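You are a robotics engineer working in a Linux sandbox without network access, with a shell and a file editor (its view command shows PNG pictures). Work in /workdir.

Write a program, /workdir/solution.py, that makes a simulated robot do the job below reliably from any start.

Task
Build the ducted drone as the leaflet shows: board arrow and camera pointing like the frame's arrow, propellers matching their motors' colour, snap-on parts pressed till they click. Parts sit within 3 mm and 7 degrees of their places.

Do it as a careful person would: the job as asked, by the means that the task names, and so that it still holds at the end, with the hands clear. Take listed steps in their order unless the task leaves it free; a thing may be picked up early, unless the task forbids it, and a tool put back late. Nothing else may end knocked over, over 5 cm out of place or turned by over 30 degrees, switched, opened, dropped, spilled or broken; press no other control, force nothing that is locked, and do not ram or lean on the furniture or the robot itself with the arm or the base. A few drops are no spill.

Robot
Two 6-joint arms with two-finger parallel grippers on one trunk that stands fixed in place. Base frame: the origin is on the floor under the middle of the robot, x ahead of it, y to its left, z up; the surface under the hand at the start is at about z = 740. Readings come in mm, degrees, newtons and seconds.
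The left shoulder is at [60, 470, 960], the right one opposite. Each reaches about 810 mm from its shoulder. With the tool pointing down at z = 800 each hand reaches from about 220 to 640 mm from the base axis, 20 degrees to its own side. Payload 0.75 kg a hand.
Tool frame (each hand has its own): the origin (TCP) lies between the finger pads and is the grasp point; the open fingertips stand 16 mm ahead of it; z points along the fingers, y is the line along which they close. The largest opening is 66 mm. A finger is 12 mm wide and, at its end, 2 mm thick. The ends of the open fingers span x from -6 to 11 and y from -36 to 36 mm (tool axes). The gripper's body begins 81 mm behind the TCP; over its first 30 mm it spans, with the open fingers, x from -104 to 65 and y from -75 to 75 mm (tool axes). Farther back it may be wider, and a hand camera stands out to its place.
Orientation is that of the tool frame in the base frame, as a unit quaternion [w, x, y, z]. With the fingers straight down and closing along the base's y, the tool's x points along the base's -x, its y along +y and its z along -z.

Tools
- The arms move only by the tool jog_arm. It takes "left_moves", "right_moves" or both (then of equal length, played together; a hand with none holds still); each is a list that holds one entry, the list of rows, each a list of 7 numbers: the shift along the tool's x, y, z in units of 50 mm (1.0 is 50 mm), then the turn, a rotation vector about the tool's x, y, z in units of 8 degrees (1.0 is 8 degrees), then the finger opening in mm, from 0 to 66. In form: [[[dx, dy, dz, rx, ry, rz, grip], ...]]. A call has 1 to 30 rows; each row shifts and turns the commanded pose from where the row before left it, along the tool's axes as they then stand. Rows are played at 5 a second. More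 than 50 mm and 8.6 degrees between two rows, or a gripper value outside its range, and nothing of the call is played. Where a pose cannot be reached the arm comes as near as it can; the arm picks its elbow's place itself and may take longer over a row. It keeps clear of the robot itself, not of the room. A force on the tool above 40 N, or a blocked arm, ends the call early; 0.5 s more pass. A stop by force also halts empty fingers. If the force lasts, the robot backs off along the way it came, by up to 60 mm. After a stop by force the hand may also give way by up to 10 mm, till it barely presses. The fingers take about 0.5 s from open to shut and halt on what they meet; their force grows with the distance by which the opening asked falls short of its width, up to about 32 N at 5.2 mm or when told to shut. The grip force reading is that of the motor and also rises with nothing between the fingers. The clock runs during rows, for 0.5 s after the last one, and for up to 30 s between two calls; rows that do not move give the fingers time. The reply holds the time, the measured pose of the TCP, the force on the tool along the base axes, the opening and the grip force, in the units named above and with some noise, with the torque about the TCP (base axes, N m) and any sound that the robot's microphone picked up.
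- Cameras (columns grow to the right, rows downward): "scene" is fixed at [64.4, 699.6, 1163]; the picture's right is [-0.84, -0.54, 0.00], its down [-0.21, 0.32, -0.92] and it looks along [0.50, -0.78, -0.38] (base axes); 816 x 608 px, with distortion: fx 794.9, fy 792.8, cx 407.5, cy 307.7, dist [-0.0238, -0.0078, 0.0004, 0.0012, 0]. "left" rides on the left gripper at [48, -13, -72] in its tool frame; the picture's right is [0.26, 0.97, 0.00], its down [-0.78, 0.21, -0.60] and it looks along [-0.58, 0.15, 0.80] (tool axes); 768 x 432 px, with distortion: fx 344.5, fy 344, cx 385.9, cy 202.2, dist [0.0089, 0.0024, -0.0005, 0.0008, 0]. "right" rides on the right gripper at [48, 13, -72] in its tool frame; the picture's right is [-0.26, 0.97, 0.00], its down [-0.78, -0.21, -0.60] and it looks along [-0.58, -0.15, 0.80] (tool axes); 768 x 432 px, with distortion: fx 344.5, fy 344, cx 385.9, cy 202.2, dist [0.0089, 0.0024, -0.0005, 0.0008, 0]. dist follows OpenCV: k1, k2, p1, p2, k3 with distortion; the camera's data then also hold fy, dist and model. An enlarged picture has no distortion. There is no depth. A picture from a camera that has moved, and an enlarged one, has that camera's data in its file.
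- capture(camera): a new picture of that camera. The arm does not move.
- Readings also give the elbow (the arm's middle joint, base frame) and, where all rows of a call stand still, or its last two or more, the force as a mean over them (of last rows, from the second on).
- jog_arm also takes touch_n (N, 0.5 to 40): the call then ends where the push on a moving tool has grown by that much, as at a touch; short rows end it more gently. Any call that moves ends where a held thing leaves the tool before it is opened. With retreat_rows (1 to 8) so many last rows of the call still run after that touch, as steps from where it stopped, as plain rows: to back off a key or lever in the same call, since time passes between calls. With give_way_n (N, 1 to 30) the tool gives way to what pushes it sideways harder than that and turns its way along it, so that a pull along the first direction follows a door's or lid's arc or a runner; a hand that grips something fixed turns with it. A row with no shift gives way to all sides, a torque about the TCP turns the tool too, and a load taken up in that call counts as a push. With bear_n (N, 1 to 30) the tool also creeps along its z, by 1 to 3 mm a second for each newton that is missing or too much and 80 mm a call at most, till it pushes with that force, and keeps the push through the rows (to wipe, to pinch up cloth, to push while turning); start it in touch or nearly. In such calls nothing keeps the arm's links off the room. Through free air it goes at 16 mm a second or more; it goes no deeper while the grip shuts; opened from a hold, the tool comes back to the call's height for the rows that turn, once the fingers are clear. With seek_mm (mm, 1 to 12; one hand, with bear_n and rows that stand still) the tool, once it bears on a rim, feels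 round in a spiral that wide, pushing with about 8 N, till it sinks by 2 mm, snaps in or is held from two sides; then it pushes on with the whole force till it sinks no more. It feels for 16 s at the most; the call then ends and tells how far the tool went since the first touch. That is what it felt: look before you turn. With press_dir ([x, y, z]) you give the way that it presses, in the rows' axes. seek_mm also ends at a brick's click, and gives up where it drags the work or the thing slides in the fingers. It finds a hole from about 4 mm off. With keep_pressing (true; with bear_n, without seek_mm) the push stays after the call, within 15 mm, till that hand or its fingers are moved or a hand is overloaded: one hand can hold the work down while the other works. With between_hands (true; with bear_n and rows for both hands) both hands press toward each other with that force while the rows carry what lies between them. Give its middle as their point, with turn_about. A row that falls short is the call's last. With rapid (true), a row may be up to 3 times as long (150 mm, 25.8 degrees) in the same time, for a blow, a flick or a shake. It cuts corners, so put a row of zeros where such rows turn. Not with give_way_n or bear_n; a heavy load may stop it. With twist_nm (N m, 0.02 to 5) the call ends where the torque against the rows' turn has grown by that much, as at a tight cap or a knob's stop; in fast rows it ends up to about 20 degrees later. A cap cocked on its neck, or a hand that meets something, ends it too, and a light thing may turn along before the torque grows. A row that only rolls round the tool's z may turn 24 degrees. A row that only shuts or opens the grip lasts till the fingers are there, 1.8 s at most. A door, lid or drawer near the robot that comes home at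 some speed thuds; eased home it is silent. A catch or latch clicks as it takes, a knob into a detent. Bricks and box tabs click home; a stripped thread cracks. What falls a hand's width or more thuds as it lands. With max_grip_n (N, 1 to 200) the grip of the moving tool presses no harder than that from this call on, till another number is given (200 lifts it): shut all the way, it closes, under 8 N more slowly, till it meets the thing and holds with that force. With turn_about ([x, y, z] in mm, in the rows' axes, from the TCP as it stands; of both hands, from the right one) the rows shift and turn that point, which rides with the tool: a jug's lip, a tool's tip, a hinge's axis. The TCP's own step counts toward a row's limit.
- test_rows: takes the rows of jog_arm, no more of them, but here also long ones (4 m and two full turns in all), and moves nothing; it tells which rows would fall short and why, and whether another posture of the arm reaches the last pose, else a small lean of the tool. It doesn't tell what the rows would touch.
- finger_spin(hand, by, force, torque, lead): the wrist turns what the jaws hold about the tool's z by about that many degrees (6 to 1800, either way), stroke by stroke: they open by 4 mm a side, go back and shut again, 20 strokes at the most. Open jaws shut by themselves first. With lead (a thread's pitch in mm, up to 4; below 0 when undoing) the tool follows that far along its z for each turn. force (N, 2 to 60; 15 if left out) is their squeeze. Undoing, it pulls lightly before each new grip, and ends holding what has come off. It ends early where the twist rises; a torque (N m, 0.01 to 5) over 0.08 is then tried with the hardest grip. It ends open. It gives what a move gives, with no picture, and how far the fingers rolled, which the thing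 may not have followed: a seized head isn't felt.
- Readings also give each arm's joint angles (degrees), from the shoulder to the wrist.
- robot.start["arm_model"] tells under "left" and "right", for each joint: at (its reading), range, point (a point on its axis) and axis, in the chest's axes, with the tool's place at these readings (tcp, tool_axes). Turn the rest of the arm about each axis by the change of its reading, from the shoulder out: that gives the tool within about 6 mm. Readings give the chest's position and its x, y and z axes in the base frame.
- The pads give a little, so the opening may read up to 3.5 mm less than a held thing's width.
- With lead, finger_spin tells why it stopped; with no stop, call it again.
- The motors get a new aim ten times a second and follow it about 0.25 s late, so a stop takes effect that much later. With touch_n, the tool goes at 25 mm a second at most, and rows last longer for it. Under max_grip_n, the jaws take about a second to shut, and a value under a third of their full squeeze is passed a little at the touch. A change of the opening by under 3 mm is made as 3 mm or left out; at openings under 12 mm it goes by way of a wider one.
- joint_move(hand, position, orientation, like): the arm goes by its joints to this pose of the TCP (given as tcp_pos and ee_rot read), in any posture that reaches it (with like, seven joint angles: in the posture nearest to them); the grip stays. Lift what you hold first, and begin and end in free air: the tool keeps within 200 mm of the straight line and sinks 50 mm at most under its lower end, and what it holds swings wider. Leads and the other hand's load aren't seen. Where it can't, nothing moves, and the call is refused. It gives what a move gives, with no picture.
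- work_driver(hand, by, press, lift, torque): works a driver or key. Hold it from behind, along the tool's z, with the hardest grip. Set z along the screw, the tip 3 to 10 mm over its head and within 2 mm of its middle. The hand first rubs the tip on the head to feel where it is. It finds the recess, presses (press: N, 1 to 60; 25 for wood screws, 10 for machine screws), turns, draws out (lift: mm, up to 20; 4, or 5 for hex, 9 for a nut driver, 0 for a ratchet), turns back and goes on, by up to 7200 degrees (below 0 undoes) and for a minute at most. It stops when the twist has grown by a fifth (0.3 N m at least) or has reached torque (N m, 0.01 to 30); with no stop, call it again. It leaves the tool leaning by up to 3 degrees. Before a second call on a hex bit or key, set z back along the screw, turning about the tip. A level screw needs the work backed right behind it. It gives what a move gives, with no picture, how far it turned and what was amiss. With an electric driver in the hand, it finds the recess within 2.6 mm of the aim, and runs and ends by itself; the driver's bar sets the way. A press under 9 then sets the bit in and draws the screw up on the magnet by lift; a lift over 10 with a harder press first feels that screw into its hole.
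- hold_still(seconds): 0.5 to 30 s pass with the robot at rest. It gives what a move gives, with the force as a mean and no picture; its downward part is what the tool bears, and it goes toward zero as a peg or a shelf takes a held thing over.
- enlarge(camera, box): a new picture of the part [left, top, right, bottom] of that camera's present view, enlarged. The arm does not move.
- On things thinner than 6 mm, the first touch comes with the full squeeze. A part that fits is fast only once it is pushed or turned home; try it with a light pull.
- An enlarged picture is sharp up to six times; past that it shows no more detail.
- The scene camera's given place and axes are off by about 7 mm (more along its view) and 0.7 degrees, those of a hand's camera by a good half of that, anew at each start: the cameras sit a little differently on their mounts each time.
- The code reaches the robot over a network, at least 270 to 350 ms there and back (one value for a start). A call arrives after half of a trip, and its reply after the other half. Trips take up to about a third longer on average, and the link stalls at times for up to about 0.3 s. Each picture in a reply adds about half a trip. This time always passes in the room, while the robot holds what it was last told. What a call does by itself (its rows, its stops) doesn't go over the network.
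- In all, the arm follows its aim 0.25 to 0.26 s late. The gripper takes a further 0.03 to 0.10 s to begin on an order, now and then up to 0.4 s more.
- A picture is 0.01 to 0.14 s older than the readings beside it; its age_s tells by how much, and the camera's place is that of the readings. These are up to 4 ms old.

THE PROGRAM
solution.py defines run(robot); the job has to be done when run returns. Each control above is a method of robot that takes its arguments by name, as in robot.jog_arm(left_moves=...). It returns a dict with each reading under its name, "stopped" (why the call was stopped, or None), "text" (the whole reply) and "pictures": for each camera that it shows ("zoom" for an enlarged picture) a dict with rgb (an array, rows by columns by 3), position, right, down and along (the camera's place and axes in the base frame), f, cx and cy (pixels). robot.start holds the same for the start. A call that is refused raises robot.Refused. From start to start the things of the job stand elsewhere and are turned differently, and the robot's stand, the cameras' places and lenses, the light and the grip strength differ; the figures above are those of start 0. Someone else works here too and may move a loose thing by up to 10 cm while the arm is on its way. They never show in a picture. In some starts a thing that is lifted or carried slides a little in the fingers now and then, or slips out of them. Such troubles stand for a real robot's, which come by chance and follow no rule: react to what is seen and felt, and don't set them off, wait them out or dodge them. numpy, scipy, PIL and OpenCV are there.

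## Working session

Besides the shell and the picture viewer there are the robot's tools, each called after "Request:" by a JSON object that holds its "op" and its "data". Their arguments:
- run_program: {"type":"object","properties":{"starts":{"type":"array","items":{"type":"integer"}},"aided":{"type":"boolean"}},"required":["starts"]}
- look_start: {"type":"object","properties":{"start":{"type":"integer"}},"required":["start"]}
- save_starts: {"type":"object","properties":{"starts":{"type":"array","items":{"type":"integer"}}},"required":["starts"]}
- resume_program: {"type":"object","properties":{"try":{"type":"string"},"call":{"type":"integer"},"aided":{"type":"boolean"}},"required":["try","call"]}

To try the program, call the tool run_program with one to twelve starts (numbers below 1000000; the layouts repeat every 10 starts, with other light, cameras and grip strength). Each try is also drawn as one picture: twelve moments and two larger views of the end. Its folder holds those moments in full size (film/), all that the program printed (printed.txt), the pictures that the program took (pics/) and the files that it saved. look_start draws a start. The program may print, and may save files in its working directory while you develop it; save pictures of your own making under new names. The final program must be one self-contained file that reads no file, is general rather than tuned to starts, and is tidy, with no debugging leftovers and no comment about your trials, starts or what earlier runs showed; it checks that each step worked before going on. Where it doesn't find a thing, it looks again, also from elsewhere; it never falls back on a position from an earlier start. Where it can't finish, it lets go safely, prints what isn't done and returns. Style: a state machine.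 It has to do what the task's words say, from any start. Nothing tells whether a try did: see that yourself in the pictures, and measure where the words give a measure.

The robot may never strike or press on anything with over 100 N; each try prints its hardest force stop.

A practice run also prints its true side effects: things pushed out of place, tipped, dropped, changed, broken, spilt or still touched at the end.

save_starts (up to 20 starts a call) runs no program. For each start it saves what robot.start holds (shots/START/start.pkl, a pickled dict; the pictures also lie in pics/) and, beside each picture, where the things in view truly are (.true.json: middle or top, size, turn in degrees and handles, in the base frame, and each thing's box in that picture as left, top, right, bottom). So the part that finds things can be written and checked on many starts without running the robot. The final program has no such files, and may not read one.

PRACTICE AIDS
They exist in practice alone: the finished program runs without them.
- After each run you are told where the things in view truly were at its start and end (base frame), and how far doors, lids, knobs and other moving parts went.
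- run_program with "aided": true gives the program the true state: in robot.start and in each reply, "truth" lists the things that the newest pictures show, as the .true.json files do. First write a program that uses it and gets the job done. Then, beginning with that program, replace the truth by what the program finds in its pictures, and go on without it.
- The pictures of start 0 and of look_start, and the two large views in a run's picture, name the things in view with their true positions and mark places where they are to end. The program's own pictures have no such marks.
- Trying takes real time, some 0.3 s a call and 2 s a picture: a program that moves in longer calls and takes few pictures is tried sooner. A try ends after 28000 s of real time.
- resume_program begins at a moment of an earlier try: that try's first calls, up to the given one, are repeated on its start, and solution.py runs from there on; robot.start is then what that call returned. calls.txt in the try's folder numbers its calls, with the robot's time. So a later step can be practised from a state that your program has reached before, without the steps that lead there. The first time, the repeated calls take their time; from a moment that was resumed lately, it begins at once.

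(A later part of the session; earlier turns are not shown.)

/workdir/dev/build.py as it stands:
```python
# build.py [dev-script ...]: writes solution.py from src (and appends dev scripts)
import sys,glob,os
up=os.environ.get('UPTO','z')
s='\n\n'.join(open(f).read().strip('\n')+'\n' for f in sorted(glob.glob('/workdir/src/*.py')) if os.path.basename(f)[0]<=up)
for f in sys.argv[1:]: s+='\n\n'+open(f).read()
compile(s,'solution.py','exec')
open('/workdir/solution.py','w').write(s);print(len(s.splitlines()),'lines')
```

Request:
{"op": "run_program", "data": {"starts": [7,1,0,206,2,8], "aided": true}}

```text
start 7: the program ran to its end; ended at 2907 s after 1912 calls; force stops 0; side effects: none; picture: runs/039_start7/film.png
truly, at the start (base frame, mm): ducted drone frame middle [587.0, -107.0, 756.0], turned -75.0 degrees; flight board middle [496.0, -429.0, 746.0], turned -104.0 degrees; propeller duct middle [500.0, 65.0, 753.0], turned -112.0 degrees; propeller duct middle [418.0, -257.0, 753.0], turned -114.0 degrees; propeller duct middle [624.0, -265.0, 753.0], turned -96.0 degrees; propeller duct middle [637.0, 60.0, 753.0], turned -92.0 degrees; push-on propeller middle [423.0, 239.0, 748.0], turned -111.0 degrees; push-on propeller middle [553.0, 258.0, 748.0], turned -78.0 degrees; push-on propeller middle [623.0, 240.0, 748.0], turned -67.0 degrees; push-on propeller middle [501.0, 195.0, 748.0], turned -111.0 degrees; camera canopy middle [645.0, -353.0, 754.0], turned -84.0 degrees; clip-in battery middle [553.0, -395.0, 749.0], turned 25.0 degrees; video antenna middle [656.0, 176.0, 762.0], turned -118.0 degrees; thumb nut middle [450.0, 337.0, 746.0], turned -90.0 degrees
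truly, at the end (base frame, mm): ducted drone frame middle [487.0, -182.0, 756.0], turned -38.0 degrees; propeller duct middle [566.0, -174.0, 760.0], turned -128.0 degrees; propeller duct middle [500.0, -260.0, 760.0], turned -128.0 degrees; propeller duct middle [408.0, -189.0, 760.0], turned -37.0 degrees; propeller duct middle [474.0, -103.0, 760.0], turned -127.0 degrees; push-on propeller middle [408.0, -189.0, 772.0], turned 142.0 degrees; push-on propeller middle [474.0, -103.0, 772.0], turned 144.0 degrees; push-on propeller middle [566.0, -174.0, 772.0], turned 142.0 degrees; push-on propeller middle [500.0, -260.0, 772.0], turned 143.0 degrees; camera canopy middle [486.0, -182.0, 762.0], turned -38.0 degrees; clip-in battery middle [487.0, -182.0, 780.0], turned 143.0 degrees; video antenna middle [517.0, -143.0, 770.0], turned -97.0 degrees; spacer middle [450.0, 387.0, 752.0], turned -90.0 degrees; thumb nut middle [450.0, 337.0, 746.0], turned -90.0 degrees; top plate middle [480.0, 475.0, 748.0], turned -95.0 degrees; spacer middle [508.0, 387.0, 752.0], turned -90.0 degrees
Setback: the frame is not where it was
Setback: the frame is not where it was
Setback: the fingers did not get down round the antenna
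Setback: the frame is not where it was
The drone is built.

start 1: the program ran to its end; ended at 2680 s after 1638 calls; force stops 0; side effects: none; picture: runs/039_start1/film.png
truly, at the start (base frame, mm): ducted drone frame middle [569.0, -67.0, 756.0], turned -87.0 degrees; flight board middle [467.0, -438.0, 746.0], turned -65.0 degrees; propeller duct middle [441.0, 78.0, 753.0], turned -105.0 degrees; propeller duct middle [453.0, -256.0, 753.0], turned -80.0 degrees; propeller duct middle [599.0, -266.0, 753.0], turned -89.0 degrees; propeller duct middle [566.0, 97.0, 753.0], turned -68.0 degrees; push-on propeller middle [455.0, 263.0, 748.0], turned -86.0 degrees; push-on propeller middle [580.0, 255.0, 748.0], turned -115.0 degrees; push-on propeller middle [660.0, 179.0, 748.0], turned -108.0 degrees; push-on propeller middle [421.0, 207.0, 748.0], turned -87.0 degrees; camera canopy middle [583.0, -395.0, 754.0], turned -110.0 degrees; clip-in battery middle [502.0, -362.0, 749.0], turned 16.0 degrees; video antenna middle [722.0, 244.0, 762.0], turned -120.0 degrees; thumb nut middle [450.0, 337.0, 746.0], turned -90.0 degrees; spacer middle [450.0, 387.0, 752.0], turned -90.0 degrees; thumb nut middle [508.0, 337.0, 746.0], turned -90.0 degrees
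truly, at the end (base frame, mm): ducted drone frame middle [424.0, -155.0, 756.0], turned -49.0 degrees; propeller duct middle [503.0, -163.0, 760.0], turned -139.0 degrees; propeller duct middle [422.0, -234.0, 760.0], turned -49.0 degrees; propeller duct middle [345.0, -147.0, 760.0], turned -49.0 degrees; propeller duct middle [427.0, -75.0, 760.0], turned -139.0 degrees; push-on propeller middle [345.0, -147.0, 772.0], turned 131.0 degrees; push-on propeller middle [427.0, -75.0, 772.0], turned 132.0 degrees; push-on propeller middle [503.0, -163.0, 772.0], turned 130.0 degrees; push-on propeller middle [422.0, -234.0, 772.0], turned 131.0 degrees; camera canopy middle [424.0, -155.0, 762.0], turned -49.0 degrees; clip-in battery middle [424.0, -155.0, 780.0], turned 131.0 degrees; video antenna middle [461.0, -122.0, 770.0], turned 101.0 degrees; spacer middle [450.0, 387.0, 752.0], turned -90.0 degrees; thumb nut middle [450.0, 337.0, 746.0], turned -90.0 degrees; top plate middle [480.0, 475.0, 748.0], turned -95.0 degrees; spacer middle [508.0, 387.0, 752.0], turned -90.0 degrees
Setback: the fingers did not get down round the frame
Setback: the frame is not where it was
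Setback: the frame is not where it was
Setback: the frame is not where it was
The drone is built.

start 0: the program ran to its end; ended at 2692 s after 1762 calls; force stops 0; side effects: none; picture: runs/039_start0/film.png
truly, at the start (base frame, mm): ducted drone frame middle [528.0, -92.0, 756.0], turned -90.0 degrees; flight board middle [426.0, -342.0, 746.0], turned -57.0 degrees; propeller duct middle [377.0, 72.0, 753.0], turned -97.0 degrees; propeller duct middle [385.0, -189.0, 753.0], turned -73.0 degrees; propeller duct middle [618.0, -285.0, 753.0], turned -90.0 degrees; propeller duct middle [545.0, 60.0, 753.0], turned -61.0 degrees; push-on propeller middle [428.0, 254.0, 748.0], turned -90.0 degrees; push-on propeller middle [579.0, 239.0, 748.0], turned -93.0 degrees; push-on propeller middle [636.0, 209.0, 748.0], turned -112.0 degrees; push-on propeller middle [521.0, 200.0, 748.0], turned -127.0 degrees; camera canopy middle [683.0, -406.0, 754.0], turned -90.0 degrees; clip-in battery middle [515.0, -414.0, 749.0], turned -4.0 degrees; video antenna middle [708.0, 199.0, 762.0], turned -86.0 degrees; thumb nut middle [450.0, 337.0, 746.0], turned -90.0 degrees; thumb nut middle [508.0, 337.0, 746.0], turned -90.0 degrees; spacer middle [450.0, 387.0, 752.0], turned -90.0 degrees
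truly, at the end (base frame, mm): ducted drone frame middle [335.0, -223.0, 756.0], turned -62.0 degrees; propeller duct middle [410.0, -248.0, 760.0], turned -152.0 degrees; propeller duct middle [315.0, -300.0, 760.0], turned -61.0 degrees; propeller duct middle [260.0, -198.0, 760.0], turned -151.0 degrees; propeller duct middle [355.0, -146.0, 760.0], turned -151.0 degrees; push-on propeller middle [260.0, -198.0, 772.0], turned 118.0 degrees; push-on propeller middle [355.0, -146.0, 772.0], turned 119.0 degrees; push-on propeller middle [410.0, -248.0, 772.0], turned 118.0 degrees; push-on propeller middle [315.0, -300.0, 772.0], turned 119.0 degrees; camera canopy middle [334.0, -223.0, 762.0], turned -62.0 degrees; clip-in battery middle [335.0, -223.0, 780.0], turned -62.0 degrees; video antenna middle [378.0, -200.0, 770.0], turned -153.0 degrees; spacer middle [450.0, 387.0, 752.0], turned -90.0 degrees; thumb nut middle [450.0, 337.0, 746.0], turned -90.0 degrees; top plate middle [480.0, 475.0, 748.0], turned -95.0 degrees; spacer middle [508.0, 387.0, 752.0], turned -90.0 degrees
Setback: the frame is not where it was
Setback: the frame is not where it was
Setback: the frame is not where it was
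The drone is built.

start 206: the program ran to its end; ended at 2894 s after 1829 calls; force stops 0; side effects: none; picture: runs/039_start206/film.png
truly, at the start (base frame, mm): ducted drone frame middle [524.0, -111.0, 756.0], turned -86.0 degrees; flight board middle [324.0, -291.0, 746.0], turned -79.0 degrees; propeller duct middle [439.0, 102.0, 753.0], turned -65.0 degrees; propeller duct middle [490.0, -264.0, 753.0], turned -66.0 degrees; propeller duct middle [676.0, -264.0, 753.0], turned -98.0 degrees; propeller duct middle [573.0, 108.0, 753.0], turned -103.0 degrees; push-on propeller middle [358.0, 222.0, 748.0], turned -91.0 degrees; push-on propeller middle [571.0, 213.0, 748.0], turned -90.0 degrees; push-on propeller middle [620.0, 216.0, 748.0], turned -89.0 degrees; push-on propeller middle [468.0, 240.0, 748.0], turned -101.0 degrees; camera canopy middle [607.0, -360.0, 754.0], turned -82.0 degrees; clip-in battery middle [504.0, -418.0, 749.0], turned -13.0 degrees; video antenna middle [678.0, 191.0, 762.0], turned -68.0 degrees; thumb nut middle [450.0, 337.0, 746.0], turned -90.0 degrees; spacer middle [450.0, 387.0, 752.0], turned -90.0 degrees; thumb nut middle [508.0, 337.0, 746.0], turned -90.0 degrees
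truly, at the end (base frame, mm): ducted drone frame middle [412.0, -174.0, 756.0], turned -49.0 degrees; propeller duct middle [333.0, -165.0, 760.0], turned -139.0 degrees; propeller duct middle [409.0, -253.0, 760.0], turned -50.0 degrees; propeller duct middle [415.0, -95.0, 760.0], turned -50.0 degrees; propeller duct middle [490.0, -183.0, 760.0], turned -139.0 degrees; push-on propeller middle [333.0, -165.0, 772.0], turned 130.0 degrees; push-on propeller middle [415.0, -95.0, 772.0], turned 131.0 degrees; push-on propeller middle [490.0, -183.0, 772.0], turned 130.0 degrees; push-on propeller middle [409.0, -253.0, 772.0], turned 131.0 degrees; camera canopy middle [411.0, -174.0, 762.0], turned -49.0 degrees; clip-in battery middle [412.0, -174.0, 780.0], turned -49.0 degrees; video antenna middle [449.0, -142.0, 770.0], turned -155.0 degrees; spacer middle [450.0, 387.0, 752.0], turned -90.0 degrees; thumb nut middle [450.0, 337.0, 746.0], turned -90.0 degrees; top plate middle [480.0, 475.0, 748.0], turned -95.0 degrees; spacer middle [508.0, 387.0, 752.0], turned -90.0 degrees
Setback: the fingers did not get down round the canopy
Setback: the frame is not where it was
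Setback: the frame is not where it was
Setback: the frame is not where it was
The drone is built.

start 2: the program ran to its end; ended at 2723 s after 1692 calls; force stops 0; side effects: none; picture: runs/039_start2/film.png
truly, at the start (base frame, mm): ducted drone frame middle [555.0, -118.0, 756.0], turned -95.0 degrees; flight board middle [468.0, -388.0, 746.0], turned -72.0 degrees; propeller duct middle [367.0, 0.0, 753.0], turned -73.0 degrees; propeller duct middle [372.0, -217.0, 753.0], turned -120.0 degrees; propeller duct middle [634.0, -310.0, 753.0], turned -91.0 degrees; propeller duct middle [654.0, 93.0, 753.0], turned -80.0 degrees; push-on propeller middle [460.0, 124.0, 748.0], turned -79.0 degrees; push-on propeller middle [676.0, 214.0, 748.0], turned -81.0 degrees; push-on propeller middle [601.0, 208.0, 748.0], turned -79.0 degrees; push-on propeller middle [462.0, 218.0, 748.0], turned -67.0 degrees; camera canopy middle [631.0, -398.0, 754.0], turned -104.0 degrees; clip-in battery middle [530.0, -399.0, 749.0], turned -4.0 degrees; video antenna middle [570.0, 135.0, 762.0], turned -122.0 degrees; thumb nut middle [450.0, 337.0, 746.0], turned -90.0 degrees; thumb nut middle [508.0, 337.0, 746.0], turned -90.0 degrees; spacer middle [450.0, 387.0, 752.0], turned -90.0 degrees
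truly, at the end (base frame, mm): ducted drone frame middle [416.0, -175.0, 756.0], turned -50.0 degrees; propeller duct middle [412.0, -254.0, 760.0], turned -140.0 degrees; propeller duct middle [338.0, -165.0, 760.0], turned -140.0 degrees; propeller duct middle [495.0, -185.0, 760.0], turned -140.0 degrees; propeller duct middle [420.0, -96.0, 760.0], turned -140.0 degrees; push-on propeller middle [338.0, -165.0, 772.0], turned 129.0 degrees; push-on propeller middle [420.0, -96.0, 772.0], turned 130.0 degrees; push-on propeller middle [495.0, -185.0, 772.0], turned 130.0 degrees; push-on propeller middle [412.0, -254.0, 772.0], turned 131.0 degrees; camera canopy middle [416.0, -175.0, 762.0], turned -50.0 degrees; clip-in battery middle [416.0, -175.0, 780.0], turned -50.0 degrees; video antenna middle [454.0, -143.0, 770.0], turned -84.0 degrees; spacer middle [450.0, 387.0, 752.0], turned -90.0 degrees; thumb nut middle [450.0, 337.0, 746.0], turned -90.0 degrees; top plate middle [480.0, 475.0, 748.0], turned -95.0 degrees; spacer middle [508.0, 387.0, 752.0], turned -90.0 degrees
Setback: the fingers did not get down round the duct
Setback: the frame is not where it was
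Setback: the frame is not where it was
Setback: the frame is not where it was
The drone is built.

start 8: the program ran to its end; ended at 2723 s after 1717 calls; force stops 0; side effects: none; picture: runs/039_start8/film.png
truly, at the start (base frame, mm): ducted drone frame middle [539.0, -114.0, 756.0], turned -54.0 degrees; flight board middle [550.0, -440.0, 746.0], turned -94.0 degrees; propeller duct middle [501.0, 55.0, 753.0], turned -80.0 degrees; propeller duct middle [469.0, -291.0, 753.0], turned -85.0 degrees; propeller duct middle [629.0, -292.0, 753.0], turned -104.0 degrees; propeller duct middle [637.0, 71.0, 753.0], turned -101.0 degrees; push-on propeller middle [395.0, 112.0, 748.0], turned -84.0 degrees; push-on propeller middle [443.0, 215.0, 748.0], turned -103.0 degrees; push-on propeller middle [672.0, 192.0, 748.0], turned -103.0 degrees; push-on propeller middle [527.0, 164.0, 748.0], turned -99.0 degrees; camera canopy middle [685.0, -413.0, 754.0], turned -99.0 degrees; clip-in battery middle [546.0, -369.0, 749.0], turned 1.0 degrees; video antenna middle [601.0, 145.0, 762.0], turned -78.0 degrees; thumb nut middle [450.0, 337.0, 746.0], turned -90.0 degrees; thumb nut middle [508.0, 337.0, 746.0], turned -90.0 degrees; spacer middle [450.0, 387.0, 752.0], turned -90.0 degrees
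truly, at the end (base frame, mm): ducted drone frame middle [412.0, -174.0, 756.0], turned -50.0 degrees; propeller duct middle [491.0, -184.0, 760.0], turned -50.0 degrees; propeller duct middle [408.0, -253.0, 760.0], turned -50.0 degrees; propeller duct middle [334.0, -164.0, 760.0], turned 130.0 degrees; propeller duct middle [416.0, -95.0, 760.0], turned 130.0 degrees; push-on propeller middle [334.0, -164.0, 772.0], turned 130.0 degrees; push-on propeller middle [408.0, -253.0, 772.0], turned 130.0 degrees; push-on propeller middle [491.0, -184.0, 772.0], turned 130.0 degrees; push-on propeller middle [416.0, -95.0, 772.0], turned 131.0 degrees; camera canopy middle [412.0, -174.0, 762.0], turned -50.0 degrees; clip-in battery middle [412.0, -174.0, 780.0], turned -50.0 degrees; video antenna middle [450.0, -142.0, 770.0], turned -86.0 degrees; spacer middle [450.0, 387.0, 752.0], turned -90.0 degrees; thumb nut middle [450.0, 337.0, 746.0], turned -90.0 degrees; top plate middle [480.0, 475.0, 748.0], turned -95.0 degrees; spacer middle [508.0, 387.0, 752.0], turned -90.0 degrees
Setback: the frame is not where it was
Setback: the frame is not where it was
Setback: the fingers did not get down round the antenna
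Setback: the frame is not where it was
The drone is built.
```

```bash
cd /workdir && python3 dev/build.py && awk 'length>120' solution.py | wc -l; grep -c -i -E "truth|pickle|_LOG|PUSHPLAN" solution.py; python3 -m py_compile solution.py && cp solution.py dev/solution_040.py && diff dev/solution_037.py solution.py
```

```text
2353 lines
0
0
602a603,610
> 
>     def scores(outline, batch):
>         pixels = outline.pixels[:, None] + batch
>         left, right = (sample(colour, pixels + side * SIDE * outline.across[:, None]) for side in (-0.8, 0.8))
>         contrast = ((right - left) ** 2).sum(-1)
>         merit = contrast / (contrast + 0.12 ** 2) * outline.suits(left, right) * sample(fresh, pixels)
>         return outline.clarity @ merit / (outline.clarity.sum() + 3)
> 
608,612c616,617
<         pixels = outline.pixels[:, None] + shifts
<         left, right = (sample(colour, pixels + side * SIDE * outline.across[:, None]) for side in (-0.8, 0.8))
<         contrast = ((right - left) ** 2).sum(-1)
<         merit = contrast / (contrast + 0.12 ** 2) * outline.suits(left, right) * sample(fresh, pixels)
<         score = outline.clarity @ merit / (outline.clarity.sum() + 3)
---
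>         batches = np.array_split(shifts, len(shifts) * len(outline.points) // 100_000 + 1)  # to spare the memory
>         score = np.concatenate([scores(outline, batch) for batch in batches])
988a994
> BY_CANOPY = pinches(15, 43, (0, 180), cost=2, room=14)  # further grips of a frame once its canopy is on
1222,1227c1228,1236
< def hints(view, camera, paints, hidden, part):
<     """Points of the camera's frame where the picture hints at a part, the likeliest first."""
<     kind = part.kind
<     points = carry(inverse(camera), cell_places(kind.paint_height))
<     pixels = view.project(points)
<     clear = view.contains(pixels) & (points[..., 2] > 60) & (sample(np.float32(hidden), pixels) == 0)
---
> def hints(view, camera, paints, hidden, part, roofed):
>     """Points of the camera's frame where the picture hints at a part, the likeliest first.
> 
>     A roofed frame shows little of its own paint, so the canopy is looked for in its stead.
>     """
>     kind = CANOPY if roofed else part.kind
>     points, shown = (carry(inverse(camera), cell_places(each.paint_height)) for each in (part.kind, kind))
>     pixels = view.project(shown)
>     clear = view.contains(pixels) & (shown[..., 2] > 60) & (sample(np.float32(hidden), pixels) == 0)
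1287a1297,1300
>     def roofed(self, part):
>         """Whether a part is the frame with its canopy on."""
>         return any(rider.kind is CANOPY for rider in self.held_by(part))
> 
1403c1416,1417
<         known = hand.fingers_in_view() + self.bodies(hand, hand.camera()[:3, 3], 520)
---
>         astray = [rider for part in self.lost for rider in self.held_by(part)]
>         known = hand.fingers_in_view() + self.bodies(hand, hand.camera()[:3, 3], 520, astray)
1420c1434,1435
<         points = {kind: hints(view, hand.camera(), paints, hidden, part) for kind, part in missing.items()}
---
>         points = {kind: hints(view, hand.camera(), paints, hidden, part, self.roofed(part))
>                   for kind, part in missing.items()}
1649c1664
<         self.squeeze = bench.squeeze
---
>         self.choice, self.squeeze = part.kind.grips + BY_CANOPY * bench.roofed(part), bench.squeeze
1689c1704
<         choice = choice or self.part.kind.grips
---
>         choice = choice or self.choice
1726c1741
< def travel(bench, hand, goal, clearance=10.0, rest=3):
---
> def travel(bench, hand, goal, clearance=16.0, rest=3):
1729,1733c1744,1751
<     start, end = hand.pose(), goal
<     route = [start] + hand.route(start, end, 15)
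<     needed = np.array([T[2, 3] + clearance - relief.clearance(carry(T, body), 0) for T in route])
<     height = max(needed.max(), min(start[2, 3], end[2, 3]))
<     corners = [shifted(T, UP * max(0, height - T[2, 3])) for T in (start, end)]
---
>     start, sag = hand.pose(), 0.0
>     route = [start] + hand.route(start, goal, 15)
>     needed = max(T[2, 3] + clearance - relief.clearance(carry(T, body), 0) for T in route)
>     height = max(needed, min(start[2, 3], goal[2, 3]))
>     if height > start[2, 3] + 2:
>         checked(hand.climb(UP * (height - start[2, 3]), 10 if load else 20))
>         sag = np.clip(needed - hand.pose()[2, 3], 0, 20)  # friction leaves the tool below its aim
>     corners = [shifted(T, UP * max(0, height + sag - T[2, 3])) for T in (start, goal)]
1735,1736d1752
<     if corners[0][2, 3] > start[2, 3] + 2:
<         checked(hand.climb(UP * (corners[0][2, 3] - start[2, 3]), 10 if load else 20))
1739,1740c1755,1757
<     poses = hand.route(hand.command, commands[1], 22 if load else 35)
<     poses += poses[-1:] + hand.route(commands[1], hand.command_for(hand.reading_for(end), -1), 15)
---
>     raised = shifted(hand.command, sag * UP)
>     poses = [raised] * (2 if sag else 0) + hand.route(raised, commands[1], 22 if load else 35)
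>     poses += poses[-1:] + hand.route(commands[1], hand.command_for(hand.reading_for(goal), -1), 15)
1812a1830,1831
>         if self.frame.standing and not self.frame.oriented and self.bench.held_by(self.frame):
>             return Errand(self.right, self.frame, None)  # no grip is chosen before its front is known again
1999c2018,2019
<             part.fallen = (part.fallen or roll != 0) and self.bench.hunts < self.HUNTS
---
>             may_tumble = self.bench.hunts < self.HUNTS and not self.bench.roofed(part)
>             part.fallen = may_tumble and (part.fallen or roll != 0)
```

Request:
{"op": "run_program", "data": {"starts": [300,301,302,303,304,305,306,307,308,309,316,315], "aided": false}}

```text
start 300: the program ran to its end; ended at 2166 s after 1456 calls; force stops 0; side effects: none; picture: runs/040_start300/film.png
truly, at the start (base frame, mm): ducted drone frame middle [528.0, -92.0, 756.0], turned -90.0 degrees; flight board middle [426.0, -342.0, 746.0], turned -57.0 degrees; propeller duct middle [377.0, 72.0, 753.0], turned -97.0 degrees; propeller duct middle [385.0, -189.0, 753.0], turned -73.0 degrees; propeller duct middle [618.0, -285.0, 753.0], turned -90.0 degrees; propeller duct middle [545.0, 60.0, 753.0], turned -61.0 degrees; push-on propeller middle [428.0, 254.0, 748.0], turned -90.0 degrees; push-on propeller middle [579.0, 239.0, 748.0], turned -93.0 degrees; push-on propeller middle [636.0, 209.0, 748.0], turned -112.0 degrees; push-on propeller middle [521.0, 200.0, 748.0], turned -127.0 degrees; camera canopy middle [683.0, -406.0, 754.0], turned -90.0 degrees; clip-in battery middle [515.0, -414.0, 749.0], turned -4.0 degrees; video antenna middle [708.0, 199.0, 762.0], turned -86.0 degrees; thumb nut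 middle [450.0, 337.0, 746.0], turned -90.0 degrees; thumb nut middle [508.0, 337.0, 746.0], turned -90.0 degrees; spacer middle [450.0, 387.0, 752.0], turned -90.0 degrees
truly, at the end (base frame, mm): ducted drone frame middle [418.0, -174.0, 756.0], turned -52.0 degrees; propeller duct middle [496.0, -186.0, 760.0], turned -142.0 degrees; propeller duct middle [412.0, -253.0, 760.0], turned -51.0 degrees; propeller duct middle [340.0, -162.0, 760.0], turned 38.0 degrees; propeller duct middle [424.0, -95.0, 760.0], turned -141.0 degrees; push-on propeller middle [340.0, -162.0, 772.0], turned 128.0 degrees; push-on propeller middle [424.0, -95.0, 772.0], turned 129.0 degrees; push-on propeller middle [496.0, -186.0, 772.0], turned 128.0 degrees; push-on propeller middle [412.0, -253.0, 772.0], turned 129.0 degrees; camera canopy middle [417.0, -174.0, 762.0], turned -52.0 degrees; clip-in battery middle [418.0, -174.0, 780.0], turned -51.0 degrees; video antenna middle [456.0, -143.0, 770.0], turned -172.0 degrees; spacer middle [450.0, 387.0, 752.0], turned -90.0 degrees; thumb nut middle [450.0, 337.0, 746.0], turned -90.0 degrees; top plate middle [480.0, 475.0, 748.0], turned -95.0 degrees; spacer middle [508.0, 387.0, 752.0], turned -90.0 degrees
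Setback: the fingers did not get down round the frame
The drone is built.

start 301: the program ran to its end; ended at 1935 s after 1219 calls; force stops 0; side effects: none; picture: runs/040_start301/film.png
truly, at the start (base frame, mm): ducted drone frame middle [569.0, -67.0, 756.0], turned -87.0 degrees; flight board middle [467.0, -438.0, 746.0], turned -65.0 degrees; propeller duct middle [441.0, 78.0, 753.0], turned -105.0 degrees; propeller duct middle [453.0, -256.0, 753.0], turned -80.0 degrees; propeller duct middle [599.0, -266.0, 753.0], turned -89.0 degrees; propeller duct middle [566.0, 97.0, 753.0], turned -68.0 degrees; push-on propeller middle [455.0, 263.0, 748.0], turned -86.0 degrees; push-on propeller middle [580.0, 255.0, 748.0], turned -115.0 degrees; push-on propeller middle [660.0, 179.0, 748.0], turned -108.0 degrees; push-on propeller middle [421.0, 207.0, 748.0], turned -87.0 degrees; camera canopy middle [583.0, -395.0, 754.0], turned -110.0 degrees; clip-in battery middle [502.0, -362.0, 749.0], turned 16.0 degrees; video antenna middle [722.0, 244.0, 762.0], turned -120.0 degrees; thumb nut middle [450.0, 337.0, 746.0], turned -90.0 degrees; thumb nut middle [508.0, 337.0, 746.0], turned -90.0 degrees; spacer middle [450.0, 387.0, 752.0], turned -90.0 degrees
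truly, at the end (base frame, mm): ducted drone frame middle [412.0, -175.0, 756.0], turned -51.0 degrees; propeller duct middle [490.0, -187.0, 760.0], turned -141.0 degrees; propeller duct middle [406.0, -254.0, 760.0], turned -51.0 degrees; propeller duct middle [333.0, -164.0, 760.0], turned -51.0 degrees; propeller duct middle [417.0, -96.0, 760.0], turned -141.0 degrees; push-on propeller middle [333.0, -164.0, 772.0], turned 128.0 degrees; push-on propeller middle [417.0, -96.0, 772.0], turned 129.0 degrees; push-on propeller middle [490.0, -187.0, 772.0], turned 128.0 degrees; push-on propeller middle [406.0, -254.0, 772.0], turned 129.0 degrees; camera canopy middle [411.0, -176.0, 762.0], turned -51.0 degrees; clip-in battery middle [412.0, -175.0, 780.0], turned 129.0 degrees; video antenna middle [450.0, -145.0, 770.0], turned 144.0 degrees; spacer middle [450.0, 387.0, 752.0], turned -90.0 degrees; thumb nut middle [450.0, 337.0, 746.0], turned -90.0 degrees; spacer middle [508.0, 387.0, 752.0], turned -90.0 degrees; top plate middle [480.0, 475.0, 748.0], turned -95.0 degrees
The drone is built.

start 302: the program ran to its end; ended at 2111 s after 1350 calls; force stops 0; side effects: none; picture: runs/040_start302/film.png
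truly, at the start (base frame, mm): ducted drone frame middle [555.0, -118.0, 756.0], turned -95.0 degrees; flight board middle [468.0, -388.0, 746.0], turned -72.0 degrees; propeller duct middle [367.0, 0.0, 753.0], turned -73.0 degrees; propeller duct middle [372.0, -217.0, 753.0], turned -120.0 degrees; propeller duct middle [634.0, -310.0, 753.0], turned -91.0 degrees; propeller duct middle [654.0, 93.0, 753.0], turned -80.0 degrees; push-on propeller middle [460.0, 124.0, 748.0], turned -79.0 degrees; push-on propeller middle [676.0, 214.0, 748.0], turned -81.0 degrees; push-on propeller middle [601.0, 208.0, 748.0], turned -79.0 degrees; push-on propeller middle [462.0, 218.0, 748.0], turned -67.0 degrees; camera canopy middle [631.0, -398.0, 754.0], turned -104.0 degrees; clip-in battery middle [530.0, -399.0, 749.0], turned -4.0 degrees; video antenna middle [570.0, 135.0, 762.0], turned -122.0 degrees; motor arm middle [450.0, 875.0, 760.0], turned 90.0 degrees; motor arm middle [518.0, 893.0, 760.0], turned -90.0 degrees; bottom plate middle [549.0, 665.0, 765.0], turned -90.0 degrees
truly, at the end (base frame, mm): ducted drone frame middle [420.0, -175.0, 756.0], turned -51.0 degrees; propeller duct middle [415.0, -254.0, 760.0], turned -50.0 degrees; propeller duct middle [342.0, -164.0, 760.0], turned -141.0 degrees; propeller duct middle [499.0, -185.0, 760.0], turned -51.0 degrees; propeller duct middle [425.0, -96.0, 760.0], turned -141.0 degrees; push-on propeller middle [342.0, -164.0, 772.0], turned 128.0 degrees; push-on propeller middle [425.0, -96.0, 772.0], turned 130.0 degrees; push-on propeller middle [499.0, -185.0, 772.0], turned 129.0 degrees; push-on propeller middle [415.0, -254.0, 772.0], turned 130.0 degrees; camera canopy middle [420.0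, -175.0, 762.0], turned -51.0 degrees; clip-in battery middle [420.0, -175.0, 780.0], turned -51.0 degrees; video antenna middle [458.0, -144.0, 770.0], turned -144.0 degrees; spacer middle [450.0, 387.0, 752.0], turned -90.0 degrees; thumb nut middle [450.0, 337.0, 746.0], turned -90.0 degrees; top plate middle [480.0, 475.0, 748.0], turned -95.0 degrees; spacer middle [508.0, 387.0, 752.0], turned -90.0 degrees
Setback: the arm was stopped: stopped in row 10 (right hand): the held thing left the tool; the commanded pose is now the measured one
The drone is built.

start 303: the program ran to its end; ended at 1922 s after 1275 calls; force stops 1, the hardest at 40 N; side effects: none; picture: runs/040_start303/film.png
truly, at the start (base frame, mm): ducted drone frame middle [566.0, -56.0, 756.0], turned -108.0 degrees; flight board middle [449.0, -356.0, 746.0], turned -84.0 degrees; propeller duct middle [393.0, 67.0, 753.0], turned -92.0 degrees; propeller duct middle [394.0, -173.0, 753.0], turned -57.0 degrees; propeller duct middle [592.0, -249.0, 753.0], turned -116.0 degrees; propeller duct middle [630.0, 99.0, 753.0], turned -86.0 degrees; push-on propeller middle [452.0, 166.0, 748.0], turned -107.0 degrees; push-on propeller middle [579.0, 246.0, 748.0], turned -106.0 degrees; push-on propeller middle [644.0, 218.0, 748.0], turned -102.0 degrees; push-on propeller middle [530.0, 141.0, 748.0], turned -76.0 degrees; camera canopy middle [614.0, -356.0, 754.0], turned -102.0 degrees; clip-in battery middle [527.0, -423.0, 749.0], turned -10.0 degrees; video antenna middle [712.0, 208.0, 762.0], turned -76.0 degrees; thumb nut middle [450.0, 337.0, 746.0], turned -90.0 degrees; thumb nut middle [508.0, 337.0, 746.0], turned -90.0 degrees; spacer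 middle [450.0, 387.0, 752.0], turned -90.0 degrees
truly, at the end (base frame, mm): ducted drone frame middle [404.0, -177.0, 756.0], turned -50.0 degrees; propeller duct middle [483.0, -187.0, 760.0], turned -140.0 degrees; propeller duct middle [400.0, -257.0, 760.0], turned -50.0 degrees; propeller duct middle [326.0, -168.0, 760.0], turned -140.0 degrees; propeller duct middle [408.0, -98.0, 760.0], turned 130.0 degrees; push-on propeller middle [326.0, -168.0, 772.0], turned 130.0 degrees; push-on propeller middle [400.0, -257.0, 772.0], turned 130.0 degrees; push-on propeller middle [483.0, -187.0, 772.0], turned 130.0 degrees; push-on propeller middle [408.0, -98.0, 772.0], turned 131.0 degrees; camera canopy middle [404.0, -178.0, 762.0], turned -50.0 degrees; clip-in battery middle [404.0, -177.0, 780.0], turned -50.0 degrees; video antenna middle [442.0, -146.0, 770.0], turned -170.0 degrees; spacer middle [450.0, 387.0, 752.0], turned -90.0 degrees; thumb nut middle [450.0, 337.0, 746.0], turned -90.0 degrees; spacer middle [508.0, 387.0, 752.0], turned -90.0 degrees; top plate middle [480.0, 475.0, 748.0], turned -95.0 degrees
Setback: the fingers did not get down round the antenna
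The drone is built.

start 304: the program ran to its end; ended at 1965 s after 1322 calls; force stops 0; side effects: none; picture: runs/040_start304/film.png
truly, at the start (base frame, mm): ducted drone frame middle [531.0, -91.0, 756.0], turned -72.0 degrees; flight board middle [461.0, -423.0, 746.0], turned -55.0 degrees; propeller duct middle [477.0, 100.0, 753.0], turned -82.0 degrees; propeller duct middle [462.0, -289.0, 753.0], turned -76.0 degrees; propeller duct middle [652.0, -268.0, 753.0], turned -99.0 degrees; propeller duct middle [649.0, 67.0, 753.0], turned -80.0 degrees; push-on propeller middle [353.0, 142.0, 748.0], turned -113.0 degrees; push-on propeller middle [456.0, 228.0, 748.0], turned -74.0 degrees; push-on propeller middle [649.0, 202.0, 748.0], turned -79.0 degrees; push-on propeller middle [553.0, 250.0, 748.0], turned -71.0 degrees; camera canopy middle [632.0, -401.0, 754.0], turned -84.0 degrees; clip-in battery middle [520.0, -418.0, 749.0], turned 7.0 degrees; video antenna middle [553.0, 145.0, 762.0], turned -69.0 degrees; thumb nut middle [450.0, 337.0, 746.0], turned -90.0 degrees; spacer middle [450.0, 387.0, 752.0], turned -90.0 degrees; thumb nut middle [508.0, 337.0, 746.0], turned -90.0 degrees
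truly, at the end (base frame, mm): ducted drone frame middle [409.0, -180.0, 756.0], turned -48.0 degrees; propeller duct middle [330.0, -172.0, 760.0], turned -139.0 degrees; propeller duct middle [407.0, -259.0, 760.0], turned -48.0 degrees; propeller duct middle [488.0, -187.0, 760.0], turned -49.0 degrees; propeller duct middle [411.0, -100.0, 760.0], turned -139.0 degrees; push-on propeller middle [330.0, -172.0, 772.0], turned 131.0 degrees; push-on propeller middle [407.0, -259.0, 772.0], turned 132.0 degrees; push-on propeller middle [488.0, -187.0, 772.0], turned 131.0 degrees; push-on propeller middle [411.0, -100.0, 772.0], turned 131.0 degrees; camera canopy middle [408.0, -180.0, 762.0], turned -48.0 degrees; clip-in battery middle [409.0, -180.0, 780.0], turned 132.0 degrees; video antenna middle [445.0, -147.0, 770.0], turned -96.0 degrees; spacer middle [450.0, 387.0, 752.0], turned -90.0 degrees; thumb nut middle [450.0, 337.0, 746.0], turned -90.0 degrees; top plate middle [480.0, 475.0, 748.0], turned -95.0 degrees; spacer middle [508.0, 387.0, 752.0], turned -90.0 degrees
Setback: the arm was stopped: stopped in row 10 (right hand): the held thing left the tool; the commanded pose is now the measured one
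Setback: the fingers did not get down round the duct
The drone is built.

start 305: the program ran to its end; ended at 2092 s after 1397 calls; force stops 0; side effects: none; picture: runs/040_start305/film.png
truly, at the start (base frame, mm): ducted drone frame middle [561.0, -122.0, 756.0], turned -91.0 degrees; flight board middle [324.0, -356.0, 746.0], turned -79.0 degrees; propeller duct middle [398.0, 54.0, 753.0], turned -67.0 degrees; propeller duct middle [402.0, -255.0, 753.0], turned -68.0 degrees; propeller duct middle [578.0, -258.0, 753.0], turned -92.0 degrees; propeller duct middle [520.0, 81.0, 753.0], turned -76.0 degrees; push-on propeller middle [322.0, 196.0, 748.0], turned -50.0 degrees; push-on propeller middle [607.0, 242.0, 748.0], turned -98.0 degrees; push-on propeller middle [612.0, 90.0, 748.0], turned -101.0 degrees; push-on propeller middle [479.0, 225.0, 748.0], turned -109.0 degrees; camera canopy middle [610.0, -416.0, 754.0], turned -89.0 degrees; clip-in battery middle [547.0, -366.0, 749.0], turned 6.0 degrees; video antenna middle [662.0, 257.0, 762.0], turned -63.0 degrees; thumb nut middle [450.0, 337.0, 746.0], turned -90.0 degrees; spacer middle [450.0, 387.0, 752.0], turned -90.0 degrees; thumb nut middle [508.0, 337.0, 746.0], turned -90.0 degrees
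truly, at the end (base frame, mm): ducted drone frame middle [423.0, -160.0, 756.0], turned -51.0 degrees; propeller duct middle [501.0, -171.0, 760.0], turned -141.0 degrees; propeller duct middle [344.0, -149.0, 760.0], turned -50.0 degrees; propeller duct middle [417.0, -239.0, 760.0], turned -51.0 degrees; propeller duct middle [428.0, -81.0, 760.0], turned -140.0 degrees; push-on propeller middle [344.0, -149.0, 772.0], turned 129.0 degrees; push-on propeller middle [428.0, -81.0, 772.0], turned 130.0 degrees; push-on propeller middle [501.0, -171.0, 772.0], turned 129.0 degrees; push-on propeller middle [417.0, -239.0, 772.0], turned 130.0 degrees; camera canopy middle [422.0, -161.0, 762.0], turned -51.0 degrees; clip-in battery middle [423.0, -160.0, 780.0], turned -51.0 degrees; video antenna middle [461.0, -129.0, 770.0], turned -95.0 degrees; spacer middle [450.0, 387.0, 752.0], turned -90.0 degrees; thumb nut middle [450.0, 337.0, 746.0], turned -90.0 degrees; top plate middle [480.0, 475.0, 748.0], turned -95.0 degrees; spacer middle [508.0, 387.0, 752.0], turned -90.0 degrees
Setback: the fingers did not get down round the canopy
The drone is built.

start 306: the program ran to its end; ended at 2068 s after 1387 calls; force stops 0; side effects: none; picture: runs/040_start306/film.png
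truly, at the start (base frame, mm): ducted drone frame middle [524.0, -111.0, 756.0], turned -86.0 degrees; flight board middle [324.0, -291.0, 746.0], turned -79.0 degrees; propeller duct middle [439.0, 102.0, 753.0], turned -65.0 degrees; propeller duct middle [490.0, -264.0, 753.0], turned -66.0 degrees; propeller duct middle [676.0, -264.0, 753.0], turned -98.0 degrees; propeller duct middle [573.0, 108.0, 753.0], turned -103.0 degrees; push-on propeller middle [358.0, 222.0, 748.0], turned -91.0 degrees; push-on propeller middle [571.0, 213.0, 748.0], turned -90.0 degrees; push-on propeller middle [620.0, 216.0, 748.0], turned -89.0 degrees; push-on propeller middle [468.0, 240.0, 748.0], turned -101.0 degrees; camera canopy middle [607.0, -360.0, 754.0], turned -82.0 degrees; clip-in battery middle [504.0, -418.0, 749.0], turned -13.0 degrees; video antenna middle [678.0, 191.0, 762.0], turned -68.0 degrees; thumb nut middle [450.0, 337.0, 746.0], turned -90.0 degrees; thumb nut middle [508.0, 337.0, 746.0], turned -90.0 degrees; spacer middle [450.0, 387.0, 752.0], turned -90.0 degrees
truly, at the end (base frame, mm): ducted drone frame middle [418.0, -173.0, 756.0], turned -50.0 degrees; propeller duct middle [340.0, -164.0, 760.0], turned -140.0 degrees; propeller duct middle [415.0, -252.0, 760.0], turned -50.0 degrees; propeller duct middle [422.0, -94.0, 760.0], turned -50.0 degrees; propeller duct middle [497.0, -182.0, 760.0], turned -140.0 degrees; push-on propeller middle [340.0, -164.0, 772.0], turned 130.0 degrees; push-on propeller middle [422.0, -94.0, 772.0], turned 131.0 degrees; push-on propeller middle [497.0, -182.0, 772.0], turned 130.0 degrees; push-on propeller middle [415.0, -252.0, 772.0], turned 131.0 degrees; camera canopy middle [418.0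, -174.0, 762.0], turned -50.0 degrees; clip-in battery middle [418.0, -173.0, 780.0], turned -50.0 degrees; video antenna middle [456.0, -141.0, 770.0], turned -125.0 degrees; spacer middle [450.0, 387.0, 752.0], turned -90.0 degrees; thumb nut middle [450.0, 337.0, 746.0], turned -90.0 degrees; top plate middle [480.0, 475.0, 748.0], turned -95.0 degrees; spacer middle [508.0, 387.0, 752.0], turned -90.0 degrees
The drone is built.

start 307: the program ran to its end; ended at 2051 s after 1346 calls; force stops 0; side effects: none; picture: runs/040_start307/film.png
truly, at the start (base frame, mm): ducted drone frame middle [587.0, -107.0, 756.0], turned -75.0 degrees; flight board middle [496.0, -429.0, 746.0], turned -104.0 degrees; propeller duct middle [500.0, 65.0, 753.0], turned -112.0 degrees; propeller duct middle [418.0, -257.0, 753.0], turned -114.0 degrees; propeller duct middle [624.0, -265.0, 753.0], turned -96.0 degrees; propeller duct middle [637.0, 60.0, 753.0], turned -92.0 degrees; push-on propeller middle [423.0, 239.0, 748.0], turned -111.0 degrees; push-on propeller middle [553.0, 258.0, 748.0], turned -78.0 degrees; push-on propeller middle [623.0, 240.0, 748.0], turned -67.0 degrees; push-on propeller middle [501.0, 195.0, 748.0], turned -111.0 degrees; camera canopy middle [645.0, -353.0, 754.0], turned -84.0 degrees; clip-in battery middle [553.0, -395.0, 749.0], turned 25.0 degrees; video antenna middle [656.0, 176.0, 762.0], turned -118.0 degrees; thumb nut middle [450.0, 337.0, 746.0], turned -90.0 degrees; thumb nut middle [508.0, 337.0, 746.0], turned -90.0 degrees; spacer middle [450.0, 387.0, 752.0], turned -90.0 degrees
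truly, at the end (base frame, mm): ducted drone frame middle [416.0, -173.0, 756.0], turned -49.0 degrees; propeller duct middle [495.0, -181.0, 760.0], turned -139.0 degrees; propeller duct middle [413.0, -252.0, 760.0], turned -139.0 degrees; propeller duct middle [337.0, -164.0, 760.0], turned 130.0 degrees; propeller duct middle [419.0, -93.0, 760.0], turned -139.0 degrees; push-on propeller middle [337.0, -164.0, 772.0], turned 130.0 degrees; push-on propeller middle [419.0, -93.0, 772.0], turned 131.0 degrees; push-on propeller middle [495.0, -181.0, 772.0], turned 131.0 degrees; push-on propeller middle [413.0, -252.0, 772.0], turned 131.0 degrees; camera canopy middle [416.0, -173.0, 762.0], turned -49.0 degrees; clip-in battery middle [416.0, -173.0, 780.0], turned 131.0 degrees; video antenna middle [453.0, -141.0, 770.0], turned 142.0 degrees; spacer middle [450.0, 387.0, 752.0], turned -90.0 degrees; thumb nut middle [450.0, 337.0, 746.0], turned -90.0 degrees; top plate middle [480.0, 475.0, 748.0], turned -95.0 degrees; spacer middle [508.0, 387.0, 752.0], turned -90.0 degrees
Setback: the canopy was lost from sight
The drone is built.

start 308: the program ran to its end; ended at 1980 s after 1317 calls; force stops 1, the hardest at 40 N; side effects: none; picture: runs/040_start308/film.png
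truly, at the start (base frame, mm): ducted drone frame middle [539.0, -114.0, 756.0], turned -54.0 degrees; flight board middle [550.0, -440.0, 746.0], turned -94.0 degrees; propeller duct middle [501.0, 55.0, 753.0], turned -80.0 degrees; propeller duct middle [469.0, -291.0, 753.0], turned -85.0 degrees; propeller duct middle [629.0, -292.0, 753.0], turned -104.0 degrees; propeller duct middle [637.0, 71.0, 753.0], turned -101.0 degrees; push-on propeller middle [395.0, 112.0, 748.0], turned -84.0 degrees; push-on propeller middle [443.0, 215.0, 748.0], turned -103.0 degrees; push-on propeller middle [672.0, 192.0, 748.0], turned -103.0 degrees; push-on propeller middle [527.0, 164.0, 748.0], turned -99.0 degrees; camera canopy middle [685.0, -413.0, 754.0], turned -99.0 degrees; clip-in battery middle [546.0, -369.0, 749.0], turned 1.0 degrees; video antenna middle [601.0, 145.0, 762.0], turned -78.0 degrees; ducted drone leaflet middle [819.0, -105.0, 873.0], turned -93.0 degrees; thumb nut middle [450.0, 337.0, 746.0], turned -90.0 degrees
truly, at the end (base frame, mm): ducted drone frame middle [422.0, -170.0, 756.0], turned -50.0 degrees; propeller duct middle [501.0, -180.0, 760.0], turned -51.0 degrees; propeller duct middle [418.0, -249.0, 760.0], turned -50.0 degrees; propeller duct middle [344.0, -159.0, 760.0], turned 129.0 degrees; propeller duct middle [427.0, -91.0, 760.0], turned 130.0 degrees; push-on propeller middle [344.0, -159.0, 772.0], turned 129.0 degrees; push-on propeller middle [418.0, -249.0, 772.0], turned 130.0 degrees; push-on propeller middle [501.0, -180.0, 772.0], turned 129.0 degrees; push-on propeller middle [427.0, -91.0, 772.0], turned 130.0 degrees; camera canopy middle [422.0, -170.0, 762.0], turned -50.0 degrees; clip-in battery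 middle [422.0, -170.0, 780.0], turned -50.0 degrees; video antenna middle [460.0, -139.0, 770.0], turned 148.0 degrees; spacer middle [450.0, 387.0, 752.0], turned -90.0 degrees; thumb nut middle [450.0, 337.0, 746.0], turned -90.0 degrees; top plate middle [480.0, 475.0, 748.0], turned -95.0 degrees; spacer middle [508.0, 387.0, 752.0], turned -90.0 degrees
Setback: the arm was stopped: stopped in row 1 (left hand): the force on the tool passed its limit at 40 N (the readings are from after the stop); the commanded pose is now the measured one
The drone is built.

start 309: the program ran to its end; ended at 1992 s after 1298 calls; force stops 0; side effects: none; picture: runs/040_start309/film.png
truly, at the start (base frame, mm): ducted drone frame middle [568.0, -104.0, 756.0], turned -106.0 degrees; flight board middle [365.0, -378.0, 746.0], turned -47.0 degrees; propeller duct middle [471.0, 88.0, 753.0], turned -68.0 degrees; propeller duct middle [407.0, -259.0, 753.0], turned -86.0 degrees; propeller duct middle [528.0, -268.0, 753.0], turned -51.0 degrees; propeller duct middle [602.0, 115.0, 753.0], turned -91.0 degrees; push-on propeller middle [368.0, 140.0, 748.0], turned -123.0 degrees; push-on propeller middle [549.0, 214.0, 748.0], turned -94.0 degrees; push-on propeller middle [605.0, 228.0, 748.0], turned -94.0 degrees; push-on propeller middle [466.0, 208.0, 748.0], turned -112.0 degrees; camera canopy middle [720.0, -379.0, 754.0], turned -77.0 degrees; clip-in battery middle [543.0, -429.0, 749.0], turned 13.0 degrees; video antenna middle [663.0, 228.0, 762.0], turned -118.0 degrees; thumb nut middle [450.0, 337.0, 746.0], turned -90.0 degrees; thumb nut middle [508.0, 337.0, 746.0], turned -90.0 degrees; spacer middle [450.0, 387.0, 752.0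], turned -90.0 degrees
truly, at the end (base frame, mm): ducted drone frame middle [402.0, -168.0, 756.0], turned -49.0 degrees; propeller duct middle [480.0, -177.0, 760.0], turned -48.0 degrees; propeller duct middle [323.0, -159.0, 760.0], turned -49.0 degrees; propeller duct middle [398.0, -247.0, 760.0], turned -48.0 degrees; propeller duct middle [405.0, -89.0, 760.0], turned -49.0 degrees; push-on propeller middle [323.0, -159.0, 772.0], turned 130.0 degrees; push-on propeller middle [405.0, -89.0, 772.0], turned 131.0 degrees; push-on propeller middle [480.0, -177.0, 772.0], turned 131.0 degrees; push-on propeller middle [398.0, -247.0, 772.0], turned 131.0 degrees; camera canopy middle [401.0, -169.0, 762.0], turned -49.0 degrees; clip-in battery middle [402.0, -168.0, 780.0], turned 131.0 degrees; video antenna middle [439.0, -136.0, 770.0], turned -140.0 degrees; spacer middle [450.0, 387.0, 752.0], turned -90.0 degrees; thumb nut middle [450.0, 337.0, 746.0], turned -90.0 degrees; top plate middle [480.0, 475.0, 748.0], turned -95.0 degrees; spacer middle [508.0, 387.0, 752.0], turned -90.0 degrees
The drone is built.

start 316: the program ran to its end; ended at 2564 s after 1652 calls; force stops 0; side effects: none; picture: runs/040_start316/film.png
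truly, at the start (base frame, mm): ducted drone frame middle [524.0, -111.0, 756.0], turned -86.0 degrees; flight board middle [324.0, -291.0, 746.0], turned -79.0 degrees; propeller duct middle [439.0, 102.0, 753.0], turned -65.0 degrees; propeller duct middle [490.0, -264.0, 753.0], turned -66.0 degrees; propeller duct middle [676.0, -264.0, 753.0], turned -98.0 degrees; propeller duct middle [573.0, 108.0, 753.0], turned -103.0 degrees; push-on propeller middle [358.0, 222.0, 748.0], turned -91.0 degrees; push-on propeller middle [571.0, 213.0, 748.0], turned -90.0 degrees; push-on propeller middle [620.0, 216.0, 748.0], turned -89.0 degrees; push-on propeller middle [468.0, 240.0, 748.0], turned -101.0 degrees; camera canopy middle [607.0, -360.0, 754.0], turned -82.0 degrees; clip-in battery middle [504.0, -418.0, 749.0], turned -13.0 degrees; video antenna middle [678.0, 191.0, 762.0], turned -68.0 degrees; thumb nut middle [450.0, 337.0, 746.0], turned -90.0 degrees; thumb nut middle [508.0, 337.0, 746.0], turned -90.0 degrees; spacer middle [450.0, 387.0, 752.0], turned -90.0 degrees
truly, at the end (base frame, mm): ducted drone frame middle [433.0, -155.0, 756.0], turned -54.0 degrees; propeller duct middle [355.0, -140.0, 760.0], turned -144.0 degrees; propeller duct middle [424.0, -234.0, 760.0], turned -54.0 degrees; propeller duct middle [442.0, -76.0, 760.0], turned -54.0 degrees; propeller duct middle [511.0, -170.0, 760.0], turned -144.0 degrees; push-on propeller middle [355.0, -140.0, 772.0], turned 126.0 degrees; push-on propeller middle [442.0, -76.0, 772.0], turned 127.0 degrees; push-on propeller middle [511.0, -170.0, 772.0], turned 126.0 degrees; push-on propeller middle [424.0, -234.0, 772.0], turned 126.0 degrees; camera canopy middle [432.0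, -155.0, 762.0], turned -54.0 degrees; clip-in battery middle [433.0, -155.0, 780.0], turned -54.0 degrees; video antenna middle [472.0, -126.0, 770.0], turned -160.0 degrees; spacer middle [450.0, 387.0, 752.0], turned -90.0 degrees; thumb nut middle [450.0, 337.0, 746.0], turned -90.0 degrees; top plate middle [480.0, 475.0, 748.0], turned -95.0 degrees; spacer middle [508.0, 387.0, 752.0], turned -90.0 degrees
Setback: the duct is not seen in the hand
Setback: the arm was stopped: stopped in row 5 (right hand): the held thing left the tool; the commanded pose is now the measured one
The drone is built.

start 315: the program ran to its end; ended at 2014 s after 1343 calls; force stops 0; side effects: none; picture: runs/040_start315/film.png
truly, at the start (base frame, mm): ducted drone frame middle [561.0, -122.0, 756.0], turned -91.0 degrees; flight board middle [324.0, -356.0, 746.0], turned -79.0 degrees; propeller duct middle [398.0, 54.0, 753.0], turned -67.0 degrees; propeller duct middle [402.0, -255.0, 753.0], turned -68.0 degrees; propeller duct middle [578.0, -258.0, 753.0], turned -92.0 degrees; propeller duct middle [520.0, 81.0, 753.0], turned -76.0 degrees; push-on propeller middle [322.0, 196.0, 748.0], turned -50.0 degrees; push-on propeller middle [607.0, 242.0, 748.0], turned -98.0 degrees; push-on propeller middle [612.0, 90.0, 748.0], turned -101.0 degrees; push-on propeller middle [479.0, 225.0, 748.0], turned -109.0 degrees; camera canopy middle [610.0, -416.0, 754.0], turned -89.0 degrees; clip-in battery middle [547.0, -366.0, 749.0], turned 6.0 degrees; video antenna middle [662.0, 257.0, 762.0], turned -63.0 degrees; thumb nut middle [450.0, 337.0, 746.0], turned -90.0 degrees; spacer middle [450.0, 387.0, 752.0], turned -90.0 degrees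; thumb nut middle [508.0, 337.0, 746.0], turned -90.0 degrees
truly, at the end (base frame, mm): ducted drone frame middle [421.0, -166.0, 756.0], turned -48.0 degrees; propeller duct middle [500.0, -174.0, 760.0], turned -138.0 degrees; propeller duct middle [342.0, -159.0, 760.0], turned -49.0 degrees; propeller duct middle [419.0, -246.0, 760.0], turned -48.0 degrees; propeller duct middle [423.0, -87.0, 760.0], turned -138.0 degrees; push-on propeller middle [342.0, -159.0, 772.0], turned 132.0 degrees; push-on propeller middle [423.0, -87.0, 772.0], turned 133.0 degrees; push-on propeller middle [500.0, -174.0, 772.0], turned 132.0 degrees; push-on propeller middle [419.0, -246.0, 772.0], turned 133.0 degrees; camera canopy middle [420.0, -167.0, 762.0], turned -48.0 degrees; clip-in battery middle [421.0, -166.0, 780.0], turned -48.0 degrees; video antenna middle [458.0, -134.0, 770.0], turned -92.0 degrees; spacer middle [450.0, 387.0, 752.0], turned -90.0 degrees; thumb nut middle [450.0, 337.0, 746.0], turned -90.0 degrees; top plate middle [480.0, 475.0, 748.0], turned -95.0 degrees; spacer middle [508.0, 387.0, 752.0], turned -90.0 degrees
Setback: the fingers did not get down round the duct
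The drone is built.
```

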